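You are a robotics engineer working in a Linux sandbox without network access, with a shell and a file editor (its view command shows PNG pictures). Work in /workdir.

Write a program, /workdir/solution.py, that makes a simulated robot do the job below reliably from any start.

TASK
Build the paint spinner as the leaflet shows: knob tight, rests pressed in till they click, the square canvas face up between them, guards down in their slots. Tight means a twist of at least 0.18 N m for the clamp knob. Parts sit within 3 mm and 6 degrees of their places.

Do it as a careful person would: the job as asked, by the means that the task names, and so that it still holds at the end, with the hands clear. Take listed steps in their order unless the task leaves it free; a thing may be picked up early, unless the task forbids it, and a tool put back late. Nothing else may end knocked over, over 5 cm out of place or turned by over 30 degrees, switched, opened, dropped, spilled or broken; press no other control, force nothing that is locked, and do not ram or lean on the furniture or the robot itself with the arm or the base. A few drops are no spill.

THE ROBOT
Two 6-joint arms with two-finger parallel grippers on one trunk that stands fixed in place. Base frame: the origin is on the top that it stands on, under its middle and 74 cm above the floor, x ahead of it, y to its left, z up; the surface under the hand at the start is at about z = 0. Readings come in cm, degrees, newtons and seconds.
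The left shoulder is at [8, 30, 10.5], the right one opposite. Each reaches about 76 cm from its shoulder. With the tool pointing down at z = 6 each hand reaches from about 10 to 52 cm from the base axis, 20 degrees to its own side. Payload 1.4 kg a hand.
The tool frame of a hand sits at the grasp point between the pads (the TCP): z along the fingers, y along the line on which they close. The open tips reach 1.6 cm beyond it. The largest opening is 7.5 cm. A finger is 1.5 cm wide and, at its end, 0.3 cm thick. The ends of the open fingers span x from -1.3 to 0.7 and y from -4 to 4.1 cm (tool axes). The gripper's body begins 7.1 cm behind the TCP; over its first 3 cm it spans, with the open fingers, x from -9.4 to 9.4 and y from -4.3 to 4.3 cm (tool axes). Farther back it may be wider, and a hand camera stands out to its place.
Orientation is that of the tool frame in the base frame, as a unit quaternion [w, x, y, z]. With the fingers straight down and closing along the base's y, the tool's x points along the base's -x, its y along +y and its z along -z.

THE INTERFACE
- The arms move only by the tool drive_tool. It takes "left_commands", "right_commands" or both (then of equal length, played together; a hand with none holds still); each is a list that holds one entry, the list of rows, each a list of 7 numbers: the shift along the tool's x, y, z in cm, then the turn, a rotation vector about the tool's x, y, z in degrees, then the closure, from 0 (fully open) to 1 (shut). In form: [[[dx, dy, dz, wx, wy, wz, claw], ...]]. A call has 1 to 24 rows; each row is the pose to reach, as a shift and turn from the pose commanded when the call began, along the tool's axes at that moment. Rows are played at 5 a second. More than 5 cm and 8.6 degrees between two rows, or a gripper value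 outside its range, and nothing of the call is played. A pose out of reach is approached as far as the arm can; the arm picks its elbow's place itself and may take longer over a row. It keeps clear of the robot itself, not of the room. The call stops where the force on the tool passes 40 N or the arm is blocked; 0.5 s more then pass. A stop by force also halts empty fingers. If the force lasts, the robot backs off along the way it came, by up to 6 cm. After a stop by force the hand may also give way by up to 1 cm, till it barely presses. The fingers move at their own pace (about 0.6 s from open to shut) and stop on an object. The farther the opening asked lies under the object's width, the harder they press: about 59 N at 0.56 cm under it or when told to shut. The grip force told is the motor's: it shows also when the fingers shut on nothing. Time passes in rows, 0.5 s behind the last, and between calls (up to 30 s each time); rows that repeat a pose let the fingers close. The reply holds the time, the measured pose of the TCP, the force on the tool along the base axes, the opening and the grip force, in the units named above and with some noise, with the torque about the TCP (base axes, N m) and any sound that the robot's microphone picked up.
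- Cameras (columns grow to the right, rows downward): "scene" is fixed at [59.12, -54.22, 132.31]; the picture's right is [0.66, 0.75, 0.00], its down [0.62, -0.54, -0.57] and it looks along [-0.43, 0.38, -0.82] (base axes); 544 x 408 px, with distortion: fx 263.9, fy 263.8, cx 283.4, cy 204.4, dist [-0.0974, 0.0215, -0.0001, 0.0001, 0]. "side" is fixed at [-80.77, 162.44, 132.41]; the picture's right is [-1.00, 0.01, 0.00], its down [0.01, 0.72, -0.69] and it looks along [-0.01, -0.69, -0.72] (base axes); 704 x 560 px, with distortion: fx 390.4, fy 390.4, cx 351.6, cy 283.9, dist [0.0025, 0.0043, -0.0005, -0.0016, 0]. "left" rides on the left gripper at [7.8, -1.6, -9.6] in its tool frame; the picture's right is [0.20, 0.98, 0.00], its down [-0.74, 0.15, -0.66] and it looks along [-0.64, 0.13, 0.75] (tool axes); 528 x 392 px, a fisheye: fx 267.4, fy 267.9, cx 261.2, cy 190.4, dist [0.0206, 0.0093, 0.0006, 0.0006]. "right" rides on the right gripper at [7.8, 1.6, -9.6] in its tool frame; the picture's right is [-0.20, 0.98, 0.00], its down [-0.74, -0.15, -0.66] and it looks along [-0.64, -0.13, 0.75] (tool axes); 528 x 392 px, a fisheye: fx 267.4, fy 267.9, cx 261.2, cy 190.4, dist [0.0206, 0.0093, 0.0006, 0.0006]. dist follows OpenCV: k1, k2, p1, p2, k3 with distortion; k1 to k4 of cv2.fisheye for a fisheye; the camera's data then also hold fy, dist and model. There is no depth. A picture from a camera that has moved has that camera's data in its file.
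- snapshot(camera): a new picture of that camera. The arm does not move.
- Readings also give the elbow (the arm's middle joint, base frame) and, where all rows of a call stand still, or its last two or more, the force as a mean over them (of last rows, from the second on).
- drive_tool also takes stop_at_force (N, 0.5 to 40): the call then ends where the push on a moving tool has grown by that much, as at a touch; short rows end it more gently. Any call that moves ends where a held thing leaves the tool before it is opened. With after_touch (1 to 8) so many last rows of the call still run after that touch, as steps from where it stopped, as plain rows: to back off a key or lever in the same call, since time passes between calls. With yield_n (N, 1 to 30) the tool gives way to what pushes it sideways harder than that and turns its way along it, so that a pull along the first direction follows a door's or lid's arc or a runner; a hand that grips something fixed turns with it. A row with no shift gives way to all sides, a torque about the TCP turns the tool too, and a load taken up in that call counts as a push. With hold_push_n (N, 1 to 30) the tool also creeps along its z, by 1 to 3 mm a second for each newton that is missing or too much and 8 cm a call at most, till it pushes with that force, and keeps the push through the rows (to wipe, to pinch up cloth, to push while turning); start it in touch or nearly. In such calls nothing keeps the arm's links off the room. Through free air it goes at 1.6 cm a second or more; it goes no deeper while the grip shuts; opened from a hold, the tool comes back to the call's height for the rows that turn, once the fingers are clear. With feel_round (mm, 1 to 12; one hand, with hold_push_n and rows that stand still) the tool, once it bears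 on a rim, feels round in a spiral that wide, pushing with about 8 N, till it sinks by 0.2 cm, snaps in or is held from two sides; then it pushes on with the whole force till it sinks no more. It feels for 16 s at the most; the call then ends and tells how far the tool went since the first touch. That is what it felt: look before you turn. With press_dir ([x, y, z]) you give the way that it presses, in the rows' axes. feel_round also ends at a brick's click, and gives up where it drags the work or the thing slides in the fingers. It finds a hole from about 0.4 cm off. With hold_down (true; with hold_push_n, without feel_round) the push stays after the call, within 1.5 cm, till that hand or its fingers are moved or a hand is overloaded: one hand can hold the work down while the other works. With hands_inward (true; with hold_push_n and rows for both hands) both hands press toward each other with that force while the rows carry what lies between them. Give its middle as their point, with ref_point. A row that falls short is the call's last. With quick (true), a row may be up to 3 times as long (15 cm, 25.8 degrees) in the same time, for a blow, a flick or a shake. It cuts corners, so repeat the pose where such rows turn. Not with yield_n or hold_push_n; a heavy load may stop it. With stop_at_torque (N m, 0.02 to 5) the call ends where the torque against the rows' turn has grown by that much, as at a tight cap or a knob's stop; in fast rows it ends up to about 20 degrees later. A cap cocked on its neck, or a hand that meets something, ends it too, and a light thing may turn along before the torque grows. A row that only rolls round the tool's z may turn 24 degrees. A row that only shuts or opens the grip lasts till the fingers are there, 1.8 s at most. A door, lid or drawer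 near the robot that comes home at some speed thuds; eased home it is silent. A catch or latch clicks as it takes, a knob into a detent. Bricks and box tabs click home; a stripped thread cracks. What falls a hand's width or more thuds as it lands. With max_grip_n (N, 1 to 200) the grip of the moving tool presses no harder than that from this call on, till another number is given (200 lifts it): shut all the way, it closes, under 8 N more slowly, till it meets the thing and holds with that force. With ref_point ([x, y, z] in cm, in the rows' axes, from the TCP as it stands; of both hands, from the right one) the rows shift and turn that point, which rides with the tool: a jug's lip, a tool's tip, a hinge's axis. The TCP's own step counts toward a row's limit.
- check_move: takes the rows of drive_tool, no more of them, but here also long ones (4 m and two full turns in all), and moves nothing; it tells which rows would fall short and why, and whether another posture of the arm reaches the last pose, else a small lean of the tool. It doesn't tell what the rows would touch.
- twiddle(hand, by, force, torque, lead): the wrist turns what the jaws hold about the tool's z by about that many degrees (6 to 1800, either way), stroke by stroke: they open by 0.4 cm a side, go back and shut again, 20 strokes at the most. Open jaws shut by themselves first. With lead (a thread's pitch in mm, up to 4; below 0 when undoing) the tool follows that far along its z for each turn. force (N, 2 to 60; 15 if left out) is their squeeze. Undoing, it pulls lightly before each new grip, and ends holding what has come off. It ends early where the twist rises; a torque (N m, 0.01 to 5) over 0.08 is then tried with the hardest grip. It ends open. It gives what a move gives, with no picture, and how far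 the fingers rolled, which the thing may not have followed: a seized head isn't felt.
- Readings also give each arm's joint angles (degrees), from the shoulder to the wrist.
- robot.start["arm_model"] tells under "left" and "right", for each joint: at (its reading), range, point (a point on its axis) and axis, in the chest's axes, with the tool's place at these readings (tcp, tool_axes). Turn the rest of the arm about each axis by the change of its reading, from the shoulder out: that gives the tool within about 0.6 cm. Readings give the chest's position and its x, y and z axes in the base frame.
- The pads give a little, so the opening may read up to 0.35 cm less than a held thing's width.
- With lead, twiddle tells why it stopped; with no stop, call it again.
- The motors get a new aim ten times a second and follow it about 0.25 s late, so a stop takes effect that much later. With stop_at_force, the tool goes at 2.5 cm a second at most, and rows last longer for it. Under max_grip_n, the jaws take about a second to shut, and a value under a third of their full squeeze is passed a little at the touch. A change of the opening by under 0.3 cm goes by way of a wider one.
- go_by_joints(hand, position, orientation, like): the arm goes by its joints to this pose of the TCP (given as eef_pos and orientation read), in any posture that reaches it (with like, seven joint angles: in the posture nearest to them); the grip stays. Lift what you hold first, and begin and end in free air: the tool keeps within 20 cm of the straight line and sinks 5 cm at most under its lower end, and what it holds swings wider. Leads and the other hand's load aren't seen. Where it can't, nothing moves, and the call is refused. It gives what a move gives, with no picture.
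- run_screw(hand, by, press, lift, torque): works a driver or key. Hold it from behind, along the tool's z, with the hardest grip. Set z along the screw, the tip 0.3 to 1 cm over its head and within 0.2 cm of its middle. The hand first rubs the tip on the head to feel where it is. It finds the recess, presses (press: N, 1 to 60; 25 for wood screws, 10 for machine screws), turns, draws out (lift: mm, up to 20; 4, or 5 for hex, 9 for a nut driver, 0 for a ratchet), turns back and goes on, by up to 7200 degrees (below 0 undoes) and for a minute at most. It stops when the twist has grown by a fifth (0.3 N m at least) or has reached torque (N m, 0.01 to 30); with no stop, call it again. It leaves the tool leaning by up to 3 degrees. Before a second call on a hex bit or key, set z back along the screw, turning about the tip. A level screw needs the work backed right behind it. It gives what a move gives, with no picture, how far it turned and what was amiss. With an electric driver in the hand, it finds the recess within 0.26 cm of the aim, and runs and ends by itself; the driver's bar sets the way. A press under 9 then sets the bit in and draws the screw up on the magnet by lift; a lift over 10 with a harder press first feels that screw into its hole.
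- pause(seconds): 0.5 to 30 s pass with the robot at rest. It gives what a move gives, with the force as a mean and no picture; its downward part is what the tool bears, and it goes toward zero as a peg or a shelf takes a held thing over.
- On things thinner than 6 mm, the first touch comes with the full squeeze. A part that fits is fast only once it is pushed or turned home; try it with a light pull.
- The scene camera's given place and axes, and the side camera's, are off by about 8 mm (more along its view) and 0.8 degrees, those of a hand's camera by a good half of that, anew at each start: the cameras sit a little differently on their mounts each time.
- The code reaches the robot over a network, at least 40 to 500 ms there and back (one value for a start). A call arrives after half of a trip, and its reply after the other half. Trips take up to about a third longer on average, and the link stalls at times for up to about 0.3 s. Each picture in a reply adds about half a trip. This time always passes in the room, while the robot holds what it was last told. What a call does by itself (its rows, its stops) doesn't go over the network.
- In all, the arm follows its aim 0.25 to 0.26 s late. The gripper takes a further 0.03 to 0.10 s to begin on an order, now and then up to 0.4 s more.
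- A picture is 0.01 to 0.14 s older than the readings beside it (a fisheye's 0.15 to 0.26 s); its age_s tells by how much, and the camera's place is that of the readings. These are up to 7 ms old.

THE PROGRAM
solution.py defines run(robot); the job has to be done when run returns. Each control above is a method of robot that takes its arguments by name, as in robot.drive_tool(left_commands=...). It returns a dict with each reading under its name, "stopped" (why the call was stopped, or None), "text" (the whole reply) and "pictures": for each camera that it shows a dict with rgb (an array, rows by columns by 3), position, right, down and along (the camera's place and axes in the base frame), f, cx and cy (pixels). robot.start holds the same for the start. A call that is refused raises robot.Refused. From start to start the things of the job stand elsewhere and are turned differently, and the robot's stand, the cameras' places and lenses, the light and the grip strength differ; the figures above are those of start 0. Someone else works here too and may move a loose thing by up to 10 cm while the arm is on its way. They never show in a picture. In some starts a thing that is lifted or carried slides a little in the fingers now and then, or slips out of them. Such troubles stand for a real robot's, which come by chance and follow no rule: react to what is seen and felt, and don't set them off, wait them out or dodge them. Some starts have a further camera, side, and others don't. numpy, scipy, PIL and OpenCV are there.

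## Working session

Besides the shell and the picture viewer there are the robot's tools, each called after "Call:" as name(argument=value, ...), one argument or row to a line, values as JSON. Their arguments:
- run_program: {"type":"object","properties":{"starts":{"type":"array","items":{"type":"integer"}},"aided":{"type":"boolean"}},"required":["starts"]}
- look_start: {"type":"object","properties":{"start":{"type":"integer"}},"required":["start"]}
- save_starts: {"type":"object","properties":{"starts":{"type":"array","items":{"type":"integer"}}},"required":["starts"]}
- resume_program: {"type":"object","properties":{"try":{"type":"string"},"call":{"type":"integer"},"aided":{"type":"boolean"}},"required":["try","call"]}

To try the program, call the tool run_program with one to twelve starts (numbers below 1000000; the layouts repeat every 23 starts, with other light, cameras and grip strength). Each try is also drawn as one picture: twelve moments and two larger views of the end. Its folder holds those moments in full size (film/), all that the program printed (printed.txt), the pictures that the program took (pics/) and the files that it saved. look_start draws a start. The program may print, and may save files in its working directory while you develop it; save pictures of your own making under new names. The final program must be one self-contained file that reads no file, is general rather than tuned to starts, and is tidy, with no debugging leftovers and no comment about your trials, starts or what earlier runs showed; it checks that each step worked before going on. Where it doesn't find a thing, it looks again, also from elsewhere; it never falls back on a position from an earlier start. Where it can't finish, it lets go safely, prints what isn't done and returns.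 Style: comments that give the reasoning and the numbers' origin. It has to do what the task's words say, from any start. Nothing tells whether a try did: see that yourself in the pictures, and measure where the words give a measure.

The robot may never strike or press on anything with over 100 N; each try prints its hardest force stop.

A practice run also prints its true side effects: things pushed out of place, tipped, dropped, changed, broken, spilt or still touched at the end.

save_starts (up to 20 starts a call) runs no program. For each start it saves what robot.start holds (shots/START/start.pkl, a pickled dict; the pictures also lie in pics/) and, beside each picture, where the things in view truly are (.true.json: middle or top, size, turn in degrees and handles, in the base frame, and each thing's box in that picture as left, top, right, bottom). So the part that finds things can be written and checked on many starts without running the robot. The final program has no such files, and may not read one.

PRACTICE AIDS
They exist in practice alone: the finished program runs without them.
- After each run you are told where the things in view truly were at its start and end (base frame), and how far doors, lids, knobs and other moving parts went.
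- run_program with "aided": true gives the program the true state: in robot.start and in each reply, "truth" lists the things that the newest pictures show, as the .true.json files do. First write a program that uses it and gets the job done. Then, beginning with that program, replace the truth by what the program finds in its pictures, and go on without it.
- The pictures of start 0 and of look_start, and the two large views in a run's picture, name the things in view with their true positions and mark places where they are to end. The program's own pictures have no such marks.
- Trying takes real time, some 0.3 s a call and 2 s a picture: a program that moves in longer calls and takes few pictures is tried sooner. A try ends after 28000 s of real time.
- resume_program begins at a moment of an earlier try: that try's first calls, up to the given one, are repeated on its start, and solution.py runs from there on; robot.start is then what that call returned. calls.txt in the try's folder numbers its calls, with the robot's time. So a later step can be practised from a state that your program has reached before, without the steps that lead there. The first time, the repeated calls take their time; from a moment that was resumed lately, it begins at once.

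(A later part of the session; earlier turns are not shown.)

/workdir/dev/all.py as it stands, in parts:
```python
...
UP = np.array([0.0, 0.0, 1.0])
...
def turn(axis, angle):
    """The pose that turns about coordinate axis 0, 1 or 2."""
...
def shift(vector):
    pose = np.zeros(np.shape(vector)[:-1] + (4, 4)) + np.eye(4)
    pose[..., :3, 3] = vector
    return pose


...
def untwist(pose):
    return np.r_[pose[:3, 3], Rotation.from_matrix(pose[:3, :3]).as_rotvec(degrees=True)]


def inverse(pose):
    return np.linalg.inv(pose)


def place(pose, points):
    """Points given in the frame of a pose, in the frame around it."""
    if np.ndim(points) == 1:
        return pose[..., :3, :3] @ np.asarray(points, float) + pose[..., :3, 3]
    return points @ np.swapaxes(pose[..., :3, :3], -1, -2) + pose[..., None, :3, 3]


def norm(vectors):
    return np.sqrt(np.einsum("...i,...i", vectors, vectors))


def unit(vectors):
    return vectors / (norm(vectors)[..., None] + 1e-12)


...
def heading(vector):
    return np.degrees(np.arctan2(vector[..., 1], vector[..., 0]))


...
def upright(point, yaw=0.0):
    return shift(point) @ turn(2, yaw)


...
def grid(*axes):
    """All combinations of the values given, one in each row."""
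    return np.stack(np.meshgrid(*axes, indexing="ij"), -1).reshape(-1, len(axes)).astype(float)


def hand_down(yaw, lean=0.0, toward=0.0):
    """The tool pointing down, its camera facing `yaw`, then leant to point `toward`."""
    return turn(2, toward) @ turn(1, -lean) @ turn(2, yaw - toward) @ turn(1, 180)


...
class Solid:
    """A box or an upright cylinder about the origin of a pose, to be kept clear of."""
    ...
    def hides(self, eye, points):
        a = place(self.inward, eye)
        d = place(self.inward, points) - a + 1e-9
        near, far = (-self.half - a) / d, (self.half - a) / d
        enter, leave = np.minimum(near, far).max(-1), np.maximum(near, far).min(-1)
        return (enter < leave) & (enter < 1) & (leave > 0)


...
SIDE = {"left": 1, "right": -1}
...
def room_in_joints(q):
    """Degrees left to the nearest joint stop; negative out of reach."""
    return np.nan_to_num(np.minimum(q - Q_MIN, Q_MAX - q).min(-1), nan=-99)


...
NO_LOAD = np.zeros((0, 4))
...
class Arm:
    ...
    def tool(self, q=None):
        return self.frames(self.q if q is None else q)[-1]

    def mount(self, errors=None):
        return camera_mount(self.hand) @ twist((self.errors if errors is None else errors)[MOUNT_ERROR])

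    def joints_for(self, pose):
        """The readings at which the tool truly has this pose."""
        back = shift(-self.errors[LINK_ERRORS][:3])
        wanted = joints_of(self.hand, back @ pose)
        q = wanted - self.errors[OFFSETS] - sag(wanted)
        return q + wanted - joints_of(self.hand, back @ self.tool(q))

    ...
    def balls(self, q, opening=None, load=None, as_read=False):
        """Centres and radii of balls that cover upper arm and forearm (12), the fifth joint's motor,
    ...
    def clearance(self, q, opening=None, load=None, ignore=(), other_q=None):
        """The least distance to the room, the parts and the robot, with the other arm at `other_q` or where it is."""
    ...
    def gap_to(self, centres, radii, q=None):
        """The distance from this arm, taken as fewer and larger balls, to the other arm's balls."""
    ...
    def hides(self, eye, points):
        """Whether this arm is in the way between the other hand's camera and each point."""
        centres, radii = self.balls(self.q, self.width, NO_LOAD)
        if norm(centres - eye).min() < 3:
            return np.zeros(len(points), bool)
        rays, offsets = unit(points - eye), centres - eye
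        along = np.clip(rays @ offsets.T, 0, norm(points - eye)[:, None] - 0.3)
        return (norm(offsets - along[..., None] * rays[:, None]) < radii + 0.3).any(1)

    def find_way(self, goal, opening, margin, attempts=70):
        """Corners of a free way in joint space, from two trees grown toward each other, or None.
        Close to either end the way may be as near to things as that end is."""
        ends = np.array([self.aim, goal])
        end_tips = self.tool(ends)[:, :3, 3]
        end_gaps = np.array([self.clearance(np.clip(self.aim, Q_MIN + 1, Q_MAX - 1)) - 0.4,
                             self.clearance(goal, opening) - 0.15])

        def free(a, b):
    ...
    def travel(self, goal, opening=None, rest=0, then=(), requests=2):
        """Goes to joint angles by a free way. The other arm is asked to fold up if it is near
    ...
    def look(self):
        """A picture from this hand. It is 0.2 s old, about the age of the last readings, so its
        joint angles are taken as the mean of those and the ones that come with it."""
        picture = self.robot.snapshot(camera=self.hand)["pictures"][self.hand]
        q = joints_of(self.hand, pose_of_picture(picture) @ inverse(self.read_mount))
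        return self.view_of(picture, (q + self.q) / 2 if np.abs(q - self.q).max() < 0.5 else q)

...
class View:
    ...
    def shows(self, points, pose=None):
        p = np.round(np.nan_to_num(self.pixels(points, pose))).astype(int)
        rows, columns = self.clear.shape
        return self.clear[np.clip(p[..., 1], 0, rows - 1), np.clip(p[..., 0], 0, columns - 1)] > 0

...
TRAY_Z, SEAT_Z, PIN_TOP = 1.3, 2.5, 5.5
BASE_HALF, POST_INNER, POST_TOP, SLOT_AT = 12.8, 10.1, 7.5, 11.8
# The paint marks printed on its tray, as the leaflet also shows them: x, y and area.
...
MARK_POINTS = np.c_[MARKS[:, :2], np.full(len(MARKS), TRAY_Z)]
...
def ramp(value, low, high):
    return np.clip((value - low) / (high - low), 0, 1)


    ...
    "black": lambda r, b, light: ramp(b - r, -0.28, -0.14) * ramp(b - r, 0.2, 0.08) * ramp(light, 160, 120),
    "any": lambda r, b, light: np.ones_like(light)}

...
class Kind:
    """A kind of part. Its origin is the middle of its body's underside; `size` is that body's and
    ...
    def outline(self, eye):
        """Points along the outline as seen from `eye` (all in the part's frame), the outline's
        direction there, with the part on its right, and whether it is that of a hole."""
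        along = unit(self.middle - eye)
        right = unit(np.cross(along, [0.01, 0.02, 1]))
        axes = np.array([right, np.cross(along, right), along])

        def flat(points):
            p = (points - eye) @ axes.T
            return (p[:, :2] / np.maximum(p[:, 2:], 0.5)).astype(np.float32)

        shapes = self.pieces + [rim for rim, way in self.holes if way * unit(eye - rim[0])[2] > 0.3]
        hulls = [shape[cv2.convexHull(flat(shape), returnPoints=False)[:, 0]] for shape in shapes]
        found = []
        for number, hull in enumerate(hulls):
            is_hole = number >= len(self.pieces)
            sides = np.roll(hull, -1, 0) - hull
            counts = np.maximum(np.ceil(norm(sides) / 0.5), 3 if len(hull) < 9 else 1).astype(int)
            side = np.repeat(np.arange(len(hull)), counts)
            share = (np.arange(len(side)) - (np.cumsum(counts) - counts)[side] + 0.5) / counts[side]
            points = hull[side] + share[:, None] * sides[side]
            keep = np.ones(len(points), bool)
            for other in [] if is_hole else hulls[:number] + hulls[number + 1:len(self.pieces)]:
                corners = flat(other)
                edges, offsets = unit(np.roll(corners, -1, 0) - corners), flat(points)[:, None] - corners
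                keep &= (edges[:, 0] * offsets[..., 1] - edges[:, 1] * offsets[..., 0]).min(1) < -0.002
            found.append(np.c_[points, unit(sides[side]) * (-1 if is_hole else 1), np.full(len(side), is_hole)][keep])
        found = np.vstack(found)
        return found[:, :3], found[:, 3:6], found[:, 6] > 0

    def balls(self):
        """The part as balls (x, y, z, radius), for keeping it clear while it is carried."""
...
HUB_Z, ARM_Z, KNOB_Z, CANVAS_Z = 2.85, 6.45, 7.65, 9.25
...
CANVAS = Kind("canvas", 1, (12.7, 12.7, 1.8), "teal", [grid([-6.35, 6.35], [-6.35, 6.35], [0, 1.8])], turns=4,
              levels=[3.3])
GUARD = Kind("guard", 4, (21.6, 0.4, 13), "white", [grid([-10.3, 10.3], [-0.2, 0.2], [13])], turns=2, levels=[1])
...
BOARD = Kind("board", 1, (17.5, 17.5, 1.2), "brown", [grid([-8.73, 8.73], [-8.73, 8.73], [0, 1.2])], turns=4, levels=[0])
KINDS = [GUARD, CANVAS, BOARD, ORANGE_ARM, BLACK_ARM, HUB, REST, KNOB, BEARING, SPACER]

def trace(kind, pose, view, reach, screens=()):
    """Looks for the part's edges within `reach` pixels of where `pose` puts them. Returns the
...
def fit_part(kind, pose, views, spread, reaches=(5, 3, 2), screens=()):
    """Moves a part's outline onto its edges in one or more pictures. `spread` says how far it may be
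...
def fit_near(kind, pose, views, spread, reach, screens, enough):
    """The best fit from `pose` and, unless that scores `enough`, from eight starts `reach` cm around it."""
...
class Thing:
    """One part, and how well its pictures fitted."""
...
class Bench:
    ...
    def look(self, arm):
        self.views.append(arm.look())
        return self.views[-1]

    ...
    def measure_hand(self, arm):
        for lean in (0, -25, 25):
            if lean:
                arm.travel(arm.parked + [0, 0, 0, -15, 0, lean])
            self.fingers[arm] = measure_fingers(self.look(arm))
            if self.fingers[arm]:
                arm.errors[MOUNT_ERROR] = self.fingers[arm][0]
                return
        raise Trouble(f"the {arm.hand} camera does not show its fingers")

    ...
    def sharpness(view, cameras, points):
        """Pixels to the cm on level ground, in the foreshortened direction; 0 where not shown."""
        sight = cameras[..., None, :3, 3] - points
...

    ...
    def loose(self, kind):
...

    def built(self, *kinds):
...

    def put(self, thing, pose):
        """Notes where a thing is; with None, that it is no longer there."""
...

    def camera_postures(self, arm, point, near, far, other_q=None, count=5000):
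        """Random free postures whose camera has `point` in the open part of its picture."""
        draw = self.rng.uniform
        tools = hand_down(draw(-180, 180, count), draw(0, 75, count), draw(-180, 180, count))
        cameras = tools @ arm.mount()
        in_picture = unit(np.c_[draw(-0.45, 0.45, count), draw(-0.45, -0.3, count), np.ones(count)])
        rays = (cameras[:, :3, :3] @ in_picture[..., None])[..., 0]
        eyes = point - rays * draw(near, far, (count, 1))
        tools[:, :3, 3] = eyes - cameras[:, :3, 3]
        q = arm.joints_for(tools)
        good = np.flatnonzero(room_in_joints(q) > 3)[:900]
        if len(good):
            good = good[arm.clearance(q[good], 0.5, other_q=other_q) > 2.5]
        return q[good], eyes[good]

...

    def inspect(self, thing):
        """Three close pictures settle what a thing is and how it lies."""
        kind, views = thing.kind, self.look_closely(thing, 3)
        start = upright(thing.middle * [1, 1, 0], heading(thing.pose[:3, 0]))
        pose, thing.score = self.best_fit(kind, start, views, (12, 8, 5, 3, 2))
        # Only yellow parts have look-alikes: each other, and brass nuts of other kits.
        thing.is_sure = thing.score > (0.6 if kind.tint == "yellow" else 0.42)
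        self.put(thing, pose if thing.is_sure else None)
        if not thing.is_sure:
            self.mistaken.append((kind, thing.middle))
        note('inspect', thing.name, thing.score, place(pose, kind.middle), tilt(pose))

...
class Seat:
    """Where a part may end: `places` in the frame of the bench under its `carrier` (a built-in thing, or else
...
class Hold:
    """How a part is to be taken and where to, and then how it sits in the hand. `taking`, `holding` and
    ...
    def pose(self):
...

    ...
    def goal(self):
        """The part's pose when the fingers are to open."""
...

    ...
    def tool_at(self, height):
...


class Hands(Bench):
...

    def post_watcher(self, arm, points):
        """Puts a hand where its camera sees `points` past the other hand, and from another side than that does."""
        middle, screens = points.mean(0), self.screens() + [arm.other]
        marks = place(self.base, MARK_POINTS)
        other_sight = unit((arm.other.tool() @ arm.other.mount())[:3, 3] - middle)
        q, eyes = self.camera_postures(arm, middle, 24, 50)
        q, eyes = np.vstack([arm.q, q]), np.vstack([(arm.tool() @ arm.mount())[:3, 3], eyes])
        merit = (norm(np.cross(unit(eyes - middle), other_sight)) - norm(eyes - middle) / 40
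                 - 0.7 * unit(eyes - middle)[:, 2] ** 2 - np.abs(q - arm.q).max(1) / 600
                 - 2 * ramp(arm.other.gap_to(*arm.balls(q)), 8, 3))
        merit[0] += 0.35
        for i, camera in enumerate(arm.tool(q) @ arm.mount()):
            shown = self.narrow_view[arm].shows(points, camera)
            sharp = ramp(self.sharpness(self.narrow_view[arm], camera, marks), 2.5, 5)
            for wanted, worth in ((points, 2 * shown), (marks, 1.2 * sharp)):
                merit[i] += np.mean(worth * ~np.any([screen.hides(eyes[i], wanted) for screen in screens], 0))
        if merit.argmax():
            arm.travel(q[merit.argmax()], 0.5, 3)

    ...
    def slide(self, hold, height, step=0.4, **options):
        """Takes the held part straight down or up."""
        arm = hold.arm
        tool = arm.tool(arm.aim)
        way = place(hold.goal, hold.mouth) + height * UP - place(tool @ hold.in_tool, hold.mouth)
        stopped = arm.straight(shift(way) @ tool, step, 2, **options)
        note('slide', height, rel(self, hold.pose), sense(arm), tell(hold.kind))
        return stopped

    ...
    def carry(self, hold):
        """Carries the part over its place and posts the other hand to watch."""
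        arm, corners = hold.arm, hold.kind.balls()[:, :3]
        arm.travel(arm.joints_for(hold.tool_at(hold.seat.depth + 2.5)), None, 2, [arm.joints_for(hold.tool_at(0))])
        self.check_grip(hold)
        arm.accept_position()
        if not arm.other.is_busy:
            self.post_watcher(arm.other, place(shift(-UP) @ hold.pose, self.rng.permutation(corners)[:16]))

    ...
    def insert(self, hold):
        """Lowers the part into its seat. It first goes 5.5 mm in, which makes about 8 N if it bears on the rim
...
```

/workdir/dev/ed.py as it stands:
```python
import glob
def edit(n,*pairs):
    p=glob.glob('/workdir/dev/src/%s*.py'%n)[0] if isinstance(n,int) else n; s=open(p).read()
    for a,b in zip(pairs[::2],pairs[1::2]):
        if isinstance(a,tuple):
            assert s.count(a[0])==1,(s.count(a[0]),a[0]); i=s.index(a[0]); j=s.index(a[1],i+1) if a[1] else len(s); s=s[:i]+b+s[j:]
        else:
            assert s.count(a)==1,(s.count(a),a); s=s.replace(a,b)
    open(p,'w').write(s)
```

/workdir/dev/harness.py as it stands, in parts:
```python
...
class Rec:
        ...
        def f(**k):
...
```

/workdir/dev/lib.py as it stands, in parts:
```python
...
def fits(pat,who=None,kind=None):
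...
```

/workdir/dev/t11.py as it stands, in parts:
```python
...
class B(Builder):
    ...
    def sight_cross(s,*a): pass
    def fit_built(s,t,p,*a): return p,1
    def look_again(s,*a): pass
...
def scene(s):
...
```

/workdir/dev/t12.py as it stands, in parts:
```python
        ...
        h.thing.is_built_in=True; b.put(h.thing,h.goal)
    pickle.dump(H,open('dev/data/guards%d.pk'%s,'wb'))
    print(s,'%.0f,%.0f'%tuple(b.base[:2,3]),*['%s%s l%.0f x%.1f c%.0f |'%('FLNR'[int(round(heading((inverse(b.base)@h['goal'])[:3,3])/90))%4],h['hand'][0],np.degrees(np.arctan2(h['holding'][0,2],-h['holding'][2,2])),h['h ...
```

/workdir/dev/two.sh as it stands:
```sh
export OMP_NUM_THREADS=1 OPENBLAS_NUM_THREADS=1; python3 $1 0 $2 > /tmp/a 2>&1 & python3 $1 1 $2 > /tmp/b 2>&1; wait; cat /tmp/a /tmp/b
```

View /workdir/dev/a.png

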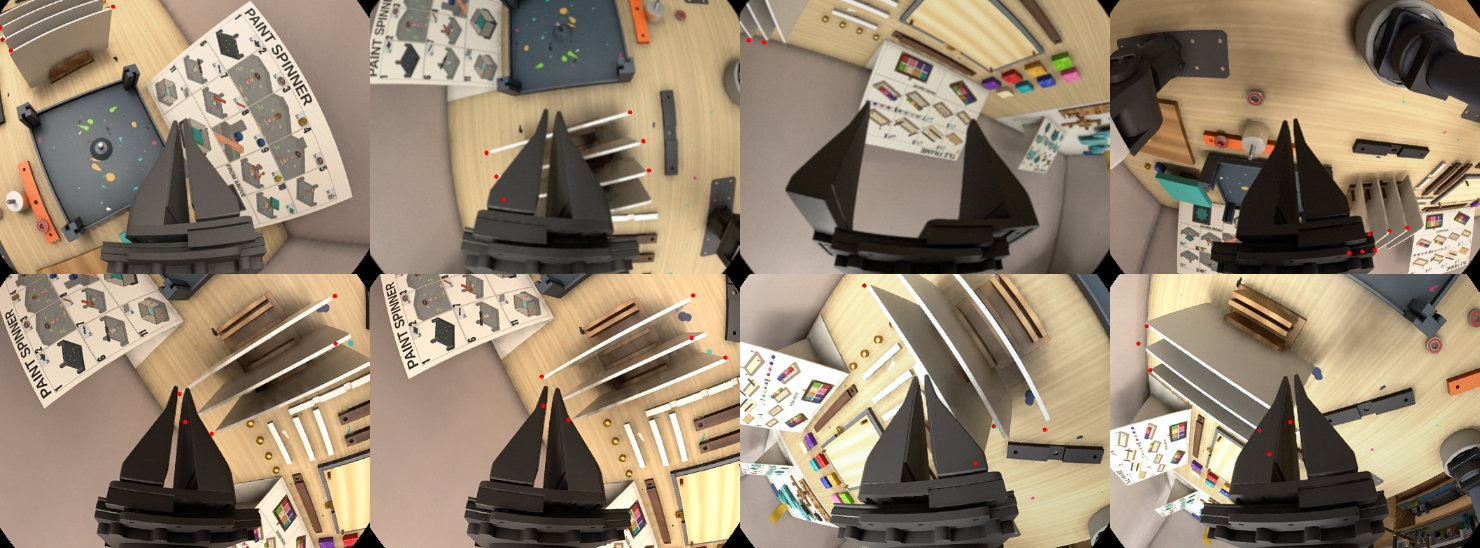

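```bash
cd /workdir && rm -rf dev/src_023 && cp -r dev/src dev/src_023 && cat > /tmp/e.py <<'E'
import sys; sys.path.insert(0,'/workdir/dev')
from ed import edit
edit(20,('        if norm(centres - eye).min() < 3:','    def find_way'),'''        offsets = centres - eye
        ahead, away = unit(points - eye) @ np.swapaxes(offsets, -1, -2), norm(offsets)[..., None, :]
        along = np.clip(ahead, 0, norm(points - eye)[..., None] - 0.3)
        return (away ** 2 - 2 * along * ahead + along ** 2 < (radii + 0.3) ** 2).any(-1) & (away.min(-1) > 3)

''')
edit(40,'''    "any": lambda''','''    "dark": lambda r, b, light: ramp(light + 150 * (r - b).clip(0), 200, 80),
    "any": lambda''',
'''KINDS = [GUARD''','''POSTS = Kind("posts", 1, (2 * BASE_HALF, 2 * BASE_HALF, 2 * POST_TOP), "dark",
             [grid(*[[POST_INNER, BASE_HALF]] * 2, [TRAY_Z, POST_TOP]) * [*corner, 1] for corner in grid([-1, 1], [-1, 1])], turns=4)
KINDS = [GUARD''',
'''        found = np.vstack(found)
        return found[:, :3], found[:, 3:], np.zeros''','''        # Right before the camera, an edge may lie too many pixels off to be found.
        found = np.vstack(found)
        found = found[norm(found[:, :3] - eye) > 5]
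        return found[:, :3], found[:, 3:], np.zeros''')
edit(30,'12.8, 10.1, 7.5, 11.8','12.79, 10.14, 7.45, 11.8')
edit(50,('    def camera_postures','    def inspect'),'''    def camera_postures(self, arm, point, near, far, other_q=None, width=0.45, count=9000):
        """Random free postures, with their cameras, that have `point` above the fingers in the picture
        or, with a larger `width`, beside them."""
        draw = self.rng.uniform
        tools = hand_down(draw(-180, 180, count), draw(0, 75, count), draw(-180, 180, count))
        cameras = tools @ arm.mount()
        across = draw(-width, width, count)
        in_picture = unit(np.c_[across, draw(-0.45, -0.3 + ramp(abs(across), 0.45, 1.3)), np.ones(count)])
        rays = (cameras[:, :3, :3] @ in_picture[..., None])[..., 0]
        tools[:, :3, 3] = point - rays * draw(near, far, (count, 1)) - cameras[:, :3, 3]
        q = arm.joints_for(tools)
        q = q[room_in_joints(q) > 3][:900]
        if len(q):
            q = q[arm.clearance(q, 0.5, other_q=other_q) > 2.5]
        return q, arm.tool(q) @ arm.mount()

    def would_show(self, arm, cameras, points, screens):
        """For each of a hand's camera poses, which of the points it would show."""
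        is_hidden = np.any([screen.hides(cameras[:, None, :3, 3], points) for screen in screens], 0)
        return self.narrow_view[arm].shows(points, cameras) & ~is_hidden

    def look_closely(self, thing, count):
        """Close pictures of a thing from unlike sides. From straight above, the ceiling light would glare on it."""
        kind, views = thing.kind, []
        arm = min(self.arms, key=lambda arm: norm(thing.middle - arm.foot) + 15 * SIDE[arm.hand])
        q, cameras = self.camera_postures(arm, thing.middle, 12.5 + 0.75 * kind.size[0], 28 + 0.6 * kind.size[0], arm.other.parked)
        sights = cameras[:, :3, 3] - thing.middle
        shown = self.would_show(arm, cameras, place(thing.pose, kind.balls()[:, :3]), self.screens(kind.name))
        cost = norm(sights) / 5 + np.abs(unit(sights)[:, 2] - 0.75) * 6 - 10 * shown.mean(1)
        for _ in range(count if len(q) else 0):
            best = (cost + np.abs(q - arm.q).max(1) / 150).argmin()
            cost += 3 * (unit(sights) @ unit(sights[best])).clip(0) ** 2
            arm.travel(q[best], 0.5, 3)
            views.append(self.look(arm))
        return views

''')
edit(60,('    def post_watcher','    def fit_built'),'''    def post_watcher(self, hold, anew=False):
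        """Puts the free hand where its camera sees the held part past the other hand, and from another side
        than that does or, `anew`, than it did itself. It should see the tray's marks or the posts as well."""
        arm, is_guard = hold.arm.other, hold.kind is GUARD
        points = place(shift(-UP) @ hold.pose, grid([-10.8, 10.8], [0], [-1, 1, 4, 8, 12]) if is_guard
                       else self.rng.permutation(hold.kind.balls())[:16, :3])
        middle, screens = points.mean(0), self.screens() + [hold.arm]
        q, cameras = self.camera_postures(arm, middle, 24, 50, width=1.1 if is_guard else 0.45)
        q, cameras = np.vstack([arm.q, q]), np.vstack([[arm.tool() @ arm.mount()], cameras])
        sights = cameras[:, :3, 3] - middle
        merit = (2 * self.would_show(arm, cameras, points, screens).mean(1) - norm(sights) / 40
                 - np.abs(q - arm.q).max(1) / 600 - 2 * ramp(hold.arm.gap_to(*arm.balls(q)), 8, 3))
        sights = unit(sights)
        if is_guard:
            posts = place(hold.goal, grid([-13, -9.9, 9.9, 13], [-1.8, 1.8], [3, 6.4]))
            merit += (1.5 * ramp(np.abs(sights @ hold.goal[:3, 1]), 0.1, 0.45)
                      + 2 * self.would_show(arm, cameras, posts, screens).mean(1))
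        else:
            marks = place(self.base, MARK_POINTS)
            sharp = ramp(self.sharpness(self.narrow_view[arm], cameras, marks), 2.5, 5)
            merit += (norm(np.cross(sights, unit((hold.arm.tool() @ hold.arm.mount())[:3, 3] - middle))) - 0.7 * sights[:, 2] ** 2
                      + 1.2 * (sharp * self.would_show(arm, cameras, marks, screens)).mean(1))
        merit[0] += 0.35
        merit -= anew * ramp(sights @ sights[0], 0.8, 1)
        if merit.argmax():
            arm.travel(q[merit.argmax()], 0.5, 3)

''',
('        arm, corners = hold.arm, hold.kind.balls()','        arm.travel('),'        arm = hold.arm\n',
'self.post_watcher(arm.other, place(shift(-UP) @ hold.pose, self.rng.permutation(corners)[:16]))','self.post_watcher(hold)')
E
python3 /tmp/e.py; cat > dev/t13.py <<'E'
# watcher quality at each cached guard hover
import sys; sys.path.insert(0,'dev'); a=sys.argv; sys.argv=a[:1]
from t11 import *
for s in eval(a[2])[int(a[1])::2]:
    b=scene(s); o=[]
    for t in list(b.things):
        if t.kind not in (BOARD,): b.put(t,None)
    c=Thing(CANVAS,None,1); c.is_built_in=True; b.put(c,b.base@upright(CANVAS_Z*UP,20))
    for h in pickle.load(open('dev/data/guards%d.pk'%s,'rb')):
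        for t in b.loose(GUARD)+b.built(GUARD): b.put(t,None)
        for P,i in h['others']: t=Thing(GUARD,P,1); t.is_built_in=i; b.put(t,P)
        arm=getattr(b,h['hand']); w=arm.other; w.q=w.aim=w.parked; w.load=NO_LOAD; w.width=w.opening=arm.width=arm.opening=.4
        H=Hold(arm,Thing(GUARD,None,1),h['source'],[h['holding']]*3,2,UP,Seat(b,None,inverse(b.base)@h['goal'],6.15),inverse(b.base)@h['goal'],0)
        arm.q=arm.aim=arm.joints_for(H.tool_at(8.65)); balls=GUARD.balls(); arm.load=np.c_[place(H.in_tool,balls[:,:3]),balls[:,3]]
        def tr(q,*a,w=w): w.q=q
        w.travel=tr; b.post_watcher(H); C=(w.tool()@w.mount())[None]; arm.q=arm.joints_for(H.tool_at(6.6)); sc=b.screens()+[arm]
        e=[b.would_show(w,C,place(H.pose,grid([x],[0],np.arange(1,12))),sc).mean() for x in (-10.8,10.8)]
        p=[b.would_show(w,C,place(H.goal,grid([9.9*x,13*x],[-1.8,1.8],[4,6.4])),sc).mean() for x in (-1,1)]
        d=place(inverse(H.pose),C[0,:3,3])-4*UP
        o.append('%s%s e%d,%d p%d,%d a%d d%d|'%('FLNR'[int(round(heading((inverse(b.base)@h['goal'])[:3,3])/90))%4],h['hand'][0],*np.round(np.r_[e,p]*9),np.degrees(np.arcsin(abs(unit(d)[1]))),norm(d)))
    print(s,*o,flush=True)
E
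time sh dev/two.sh dev/t13.py '[0,2,4,6,7,10,12,16,1,3,15,21]'
```

```text
0 Nl e9,9 p8,8 a26 d31| Ll e9,9 p9,8 a34 d40| Fl e9,9 p4,8 a56 d29| Rr e7,9 p7,6 a40 d32| Ll e9,9 p9,6 a41 d38|
4 Nl e9,9 p8,8 a34 d30| Ll e9,9 p9,8 a37 d35| Rr e9,9 p9,8 a44 d36| Fr e9,9 p6,7 a46 d36|
7 Rr e9,9 p8,8 a51 d37| Nl e9,9 p8,8 a41 d31| Lr e9,9 p8,8 a33 d31| Fl e9,9 p8,6 a39 d29|
12 Ll e9,9 p9,8 a41 d39| Nl e9,9 p8,8 a26 d33| Rl e9,9 p8,8 a40 d25| Fl e9,9 p4,9 a53 d32|
1 Nl e7,9 p7,8 a26 d27| Ll e9,9 p6,9 a45 d29| Rr e8,9 p9,8 a35 d37| Fl e9,8 p6,9 a36 d31|
15 Nl e9,9 p8,8 a36 d30| Ll e9,9 p9,8 a36 d35| Rr e9,9 p8,8 a37 d31| Fl e8,8 p6,9 a36 d31|
2 Rr e9,9 p9,8 a32 d38| Nl e9,9 p8,8 a24 d37| Fl e8,9 p8,9 a46 d32| Lr e9,9 p8,9 a68 d32|
6 Ll e9,9 p9,8 a40 d39| Nl e9,9 p8,8 a27 d33| Rr e9,9 p9,8 a35 d43| Fl e9,9 p6,9 a40 d38|
10 Ll e9,9 p8,8 a44 d35| Nl e9,9 p8,8 a29 d33| Rl e9,9 p8,8 a41 d25| Fl e9,9 p6,9 a41 d38|
16 Rr e9,9 p8,8 a51 d37| Nl e9,9 p8,8 a46 d32| Fl e7,9 p8,7 a27 d31| Lr e9,9 p9,8 a64 d31|
3 Nl e9,9 p8,9 a47 d35| Ll e9,9 p9,8 a36 d35| Fl e8,9 p6,8 a27 d31| Rl e7,9 p8,8 a28 d36|
21 Rr e9,9 p8,8 a27 d33| Nl e9,9 p8,8 a30 d33| Fl e8,9 p8,9 a45 d32| Lr e9,9 p8,9 a69 d32|
real	0m4.473s
user	0m7.614s
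sys	0m0.714s
```

```bash
cd /workdir && grep -n "^def sight_base" -A42 dev/src/30_view.py | head -70; cat > /tmp/v.py <<'E'
exec(open('dev/lib.py').read())
E=[]
for c in list(fits('023_start[345]*','sight_held','GUARD_FACE'))[int(sys.argv[1])::2]:
    if c['true'] is None or c['tilt']>6: continue
    k,V,B=c['kind'],c['views'],c['base']; held=Solid(c['pose']@shift(6.5*UP),[11.1,.3,6.8]); o=''
    inc=inverse(V[0].pose)@c['pose']
    for v in V:
        sc=[s for s in c['screens'] if not hasattr(s,'half') or s.half[2]>6 or s.half[1]>6 and s.half[0]>6]+[held]
        tr=trace(POSTS,B,v,1,sc); sh=tr[-1] if tr else 0
        if v.doubt>.1:
            v.doubt=.25
            if sh>.08:
                P,s=fit_near(POSTS,B,[v],[.25,.25,.15,.2,.2,.4],.8,sc,.55 if sh>.3 else -1); o+=' [%.2f %.2f %s]'%(sh,s,untwist(inverse(B)@P)[[0,1,5]].round(1))
                if s>.5: v.pose,v.doubt=B@inverse(P)@v.pose,.08
            else: o+=' -'
        else: o+=' m'
    tr=trace(k,c['pose'],V[1],1,c['screens'])
    if not tr or tr[-1]<.5: continue
    st=V[0].pose@inc; pads=shift((inverse(c['pose'])@c['tool'])[:3,3]); x,p=grid([0,-1.2,1.2,-2.4,2.4],[0,-7,7]).T
    F=[fit_part(k,s,V,[.7,.25,.4,.7,4,.7],(8,5,3,2),c['screens']) for s in st@shift(np.outer(x,[1,0,0]))@pads@turn(1,p)@inverse(pads)]
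    P,s=max(F,key=lambda f:f[1]-.015*norm((f[0]-st)[:3,3]))
    e=lambda P:(P[:3,:3].T@(place(P,k.middle)-c['true'])).round(1)
    print(c['run'][-2:],c['n'],e(c['result'][0]),'->',e(P),'%.2f'%s,o)
E
sh dev/two.sh /tmp/v.py | sort -k1,1 -k2n | sed 's/  */ /g; s/0\././g'
```

```text
222:def sight_base(view, base, slack=(0.2, 0.3), least=4):
223-    """Fits the marks to the spots in a picture. `slack` is how far (cm, degrees) the base may
224-    seem off `base`. Returns None unless at least `least` marks fit to a pixel."""
225-    seen, taken = inverse(view.pose) @ base, view.pose
226-    prior, error = np.repeat(slack, 3), np.zeros(6)
227-    for gate in (0.8, 0.5, 0.3) if slack[0] > 0.5 else (0.55,):
228-        view.pose = base @ inverse(seen @ twist(error))
229-        spots, areas = find_spots(view, base @ shift(TRAY_Z * UP), 13, 13)
230-        pixels, view.pose = view.pixels(spots), taken
231-        if len(spots) < least:
232-            return None
233-        gaps = norm(place(base, MARK_POINTS)[:, None] - spots)
234-        nearest = gaps.argmin(1)
235-        # A mark that is partly hidden has the wrong area, and its middle would mislead.
236-        used = (gaps.min(1) < gate) & (np.abs(areas[nearest] - MARKS[:, 2]) < 0.13 + 0.17 * MARKS[:, 2])
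237-
238-        def misses(e):
239-            return view.pixels(MARK_POINTS[used], inverse(seen @ twist(e))) - pixels[nearest[used]]
240-
241-        while True:
242-            if used.sum() < min(least, 6):
243-                return None
244-            error, information = solve(lambda e: np.r_[misses(e).ravel() / 0.25, e / prior], error)
245-            off = norm(misses(error))
246-            if off.max() < 0.8:
247-                break
248-            used[np.flatnonzero(used)[off.argmax()]] = False
249-    if used.sum() < least:
250-        return None
251-    return Sighting(view, seen @ twist(error), information - np.diag(0.99 / prior ** 2), used.sum())
252-
253-
254-def calibrate(arm, fingers, sightings, base, base_is_known):
255-    """Sets the arm's errors so that all its sightings show the base in one place; returns that
256-    place. The first arm to be calibrated settles where the base is, and the second goes by it."""
257-    q = np.array([s.view.q for s in sightings])
258-    # Gear play and the age of a picture leave about 0.7 mm and 0.15 degree that no model explains.
259-    play = np.diag([0.07] * 3 + [0.15] * 3) ** 2
260-    weights = [inverse(np.linalg.cholesky(inverse(s.information) + play)) for s in sightings]
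261-
262-    def moved_base(x):
263-        return base @ upright([x[-3], x[-2], 0], x[-1])
264-
31 92 [ .3 -. -.1] -> [ .1 -.1 . ] .55 m [.26 .71 [ .2 -.3 -.2]]
31 98 [ .6 -.1 . ] -> [-1.6 -. -.1] .50 m [.23 .73 [ .1 -.3 -.4]]
31 106 [ .5 -.1 .1] -> [-1.4 -.1 -.1] .52 m [.21 .69 [ .1 -.3 -.3]]
31 111 [ 1. -.2 -.1] -> [ .4 -.2 .1] .53 m [.24 .74 [ .1 -.3 -.3]]
31 115 [ .5 -.1 -.5] -> [ .2 -.1 .1] .55 m [.23 .72 [ .1 -.3 -.3]]
31 122 [ .5 -.2 -.4] -> [ .5 -.2 -.1] .49 m [.20 .67 [ .1 -.3 -.3]]
31 131 [-.1 -.5 .4] -> [-1.6 -.2 -. ] .63 [.25 .43 [-.1 -. -. ]] [.20 .52 [-.4 -.1 -.5]]
31 146 [ 1.3 -.3 .5] -> [ .3 -.1 .1] .59 m m
31 199 [-. -.1 .1] -> [-. -.1 .1] .63 m m
31 206 [-.1 -. . ] -> [-.1 -. . ] .65 m m
31 214 [-.1 . -. ] -> [-.1 . -. ] .66 m m
31 235 [ .2 -. -.1] -> [-. . -.1] .66 m m
31 242 [ .3 -. -. ] -> [ . . -.1] .63 m m
31 249 [ .2 -.1 . ] -> [-. -.1 -.1] .65 m m
39 111 [.1 .2 .1] -> [.1 .2 .1] .67 m m
39 116 [. .1 .1] -> [. .1 .1] .66 m m
39 120 [.1 .1 .1] -> [. .1 .1] .66 m m
39 139 [ .3 -.1 -.1] -> [-.2 . . ] .58 m [.39 .61 [. .2 .3]]
39 145 [ .1 -.1 -.1] -> [ . -.1 .1] .50 m [.39 .63 [. .2 .2]]
39 153 [-. -.2 -.1] -> [-.2 -.1 .3] .56 m [.35 .63 [.1 .2 .2]]
39 176 [-. -.1 .2] -> [-. -.1 .2] .63 - m
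39 183 [ . -.2 .2] -> [-.1 -.4 .2] .59 - m
39 191 [ . -.2 .2] -> [ . -.2 .2] .55 - m
39 202 [-. -.2 .2] -> [-. -.2 .2] .63 - m
39 207 [-. -.2 .2] -> [-. -.2 .2] .61 - m
39 220 [ . -.2 .2] -> [ . -.2 .2] .64 - m
39 228 [ . -.3 .1] -> [ .1 -.3 .2] .61 - m
39 243 [.1 .1 .1] -> [ .1 -.1 .1] .59 - m
41 100 [ . .1 -. ] -> [. .1 . ] .66 m m
41 103 [. . .1] -> [. . .1] .63 m m
41 110 [. .1 .1] -> [. .1 .1] .62 m m
41 136 [-.5 .1 . ] -> [.1 .1 . ] .61 m [.52 .61 [ .1 -.2 -.5]]
41 143 [-.2 . -.1] -> [ .2 -.1 .1] .63 m [.34 .74 [ .2 -.1 -.3]]
41 148 [-.1 . -.1] -> [-.1 . -. ] .62 m [.34 .64 [-. -.3 .2]]
41 177 [.7 .1 .2] -> [-. . .1] .62 m [.49 .63 [-. . .1]]
41 184 [.7 .1 .3] -> [.3 .1 .2] .56 m [.49 .66 [-. . -.2]]
41 192 [.7 .1 .4] -> [. .1 .2] .39 m [.48 .61 [ . .1 -.2]]
48 105 [. .1 .1] -> [. .1 .1] .61 m m
48 110 [-. .1 .1] -> [-. .1 .1] .63 m m
48 114 [-. .1 .1] -> [-. .1 . ] .64 m m
53 120 [-.1 -. -. ] -> [ .1 -. -. ] .65 m m
53 127 [ .1 -. . ] -> [ .1 -. . ] .64 m m
53 132 [ .1 -.1 . ] -> [ .1 -.1 . ] .65 m m
56 90 [-. . .] -> [-. . .] .63 m m
56 97 [ .1 -. -. ] -> [ .1 -. -. ] .66 m m
56 102 [ . -. -.1] -> [ . -. -.1] .66 m m
56 127 [. .1 .2] -> [.1 .1 .2] .50 m m
56 132 [.1 .1 .2] -> [.1 .1 .2] .50 m m
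56 140 [ . . -.] -> [ . . -.] .60 m m
56 165 [ 1. -.4 .2] -> [ .1 -.1 -.1] .54 [.15 .49 [.1 . .1]] m
56 172 [ 1. -.3 . ] -> [ . .1 -.1] .63 [.25 .38 [.1 .2 .1]] [.41 .75 [ . -. -.3]]
56 180 [ 1. -.5 -.1] -> [ .1 -.2 -.2] .55 [.24 .37 [-.1 . -.1]] [.39 .76 [ . -. -.3]]
```

```bash
cd /workdir && cat > /tmp/v2.py <<'E'
exec(open('dev/lib.py').read())
import collections; R=collections.defaultdict(list); D=[]
for c in fits('023_start[345]*','sight_held','GUARD_FACE'):
    k,V=c['kind'],c['views']
    if c['result'][1]<.6 or max(v.doubt for v in V)>.1: continue
    P,s=fit_part(k,c['result'][0],V,[.7,.25,.4,.7,4,.7],(5,3,2),c['screens']); v=V[1]; tr=trace(k,P,v,2,c['screens'])
    if not tr or tr[-1]<.6: continue
    e=place(inverse(P),v.eye)
    for p,n,o,m in zip(*tr[:4]):
        key=('top' if p[2]>12.9 else 'bot' if p[2]<.1 else 'end')+('N' if p[1]*e[1]>0 else 'F')
        if m>.4: R[key].append(o)
    Q,s=fit_part(k,P,[v],[.7,.4,.4,.7,4,.7],(5,3,2),c['screens']); D.append(np.r_[untwist(inverse(P)@Q)[[0,1,2,5]]*[1,np.sign(e[1]),1,1],e,tr[-1]]); 
for k,x in sorted(R.items()): print(k,len(x),np.percentile(x,[10,25,50,75,90]))
print(np.array(D)[::2])
E
python3 /tmp/v2.py
```

```text
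botN 774 [-0.5  -0.25  0.    0.25  0.25]
endF 211 [-1.   -0.75 -0.5  -0.25  0.75]
endN 730 [-0.75 -0.5  -0.25  0.    0.25]
topF 313 [-0.5  -0.25 -0.25  0.    0.25]
topN 620 [-0.75 -0.75 -0.25  0.    0.  ]
[[ -0.02   0.08   0.01   0.34 -15.59 -23.52  10.21   0.92]
 [ -0.    -0.01   0.01   0.22 -15.78 -23.55  14.06   0.86]
 [ -0.     0.14   0.02   0.11   3.86  31.42  21.62   0.91]
 [ -0.01   0.17   0.05   0.25   2.8   29.43  19.76   0.73]
 [ -0.01   0.25   0.09   0.31   2.31  29.4   22.14   0.74]
 [ -0.05   0.07  -0.02  -0.42 -15.46  23.65  10.38   0.83]
 [  0.01  -0.04  -0.01  -0.14  -8.14  23.49   9.94   0.74]
 [  0.     0.11   0.02  -0.08 -15.73 -22.28  11.93   0.8 ]
 [ -0.01   0.03  -0.     0.21 -15.7  -22.31  15.34   0.82]]
```

```bash
cd /workdir && for d in "0,0.04,0" "0.02,0.05,0.02"; do sed "s/^import collections;/GUARD_FACE.size=GUARD_FACE.size-2*np.array([$d]); import collections;/; s/^print(np.array(D).*/print(np.mean(D,0)[:4],np.std(D,0)[:4])/; s/p\[2\]<.1 /p[2]<.1 /" /tmp/v2.py > /tmp/v3.py; python3 /tmp/v3.py; done
```

```text
botN 773 [0.   0.25 0.25 0.5  0.5 ]
endF 211 [-1.   -0.75 -0.5  -0.25  0.25]
endN 730 [-0.5  -0.25 -0.25  0.    0.25]
topF 314 [-0.75 -0.5  -0.25  0.    0.  ]
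topN 621 [-0.75 -0.5  -0.25  0.    0.25]
[-0.    0.1  -0.    0.05] [0.01 0.08 0.04 0.21]
botN 758 [0.   0.25 0.5  0.75 0.75]
endF 212 [-1.   -0.75 -0.5  -0.25  0.5 ]
endN 729 [-0.5  -0.25  0.    0.25  0.25]
topF 306 [-0.75 -0.5  -0.25  0.    0.  ]
topN 607 [-0.75 -0.5  -0.25  0.    0.5 ]
[-0.01  0.15 -0.    0.05] [0.02 0.08 0.04 0.25]
```

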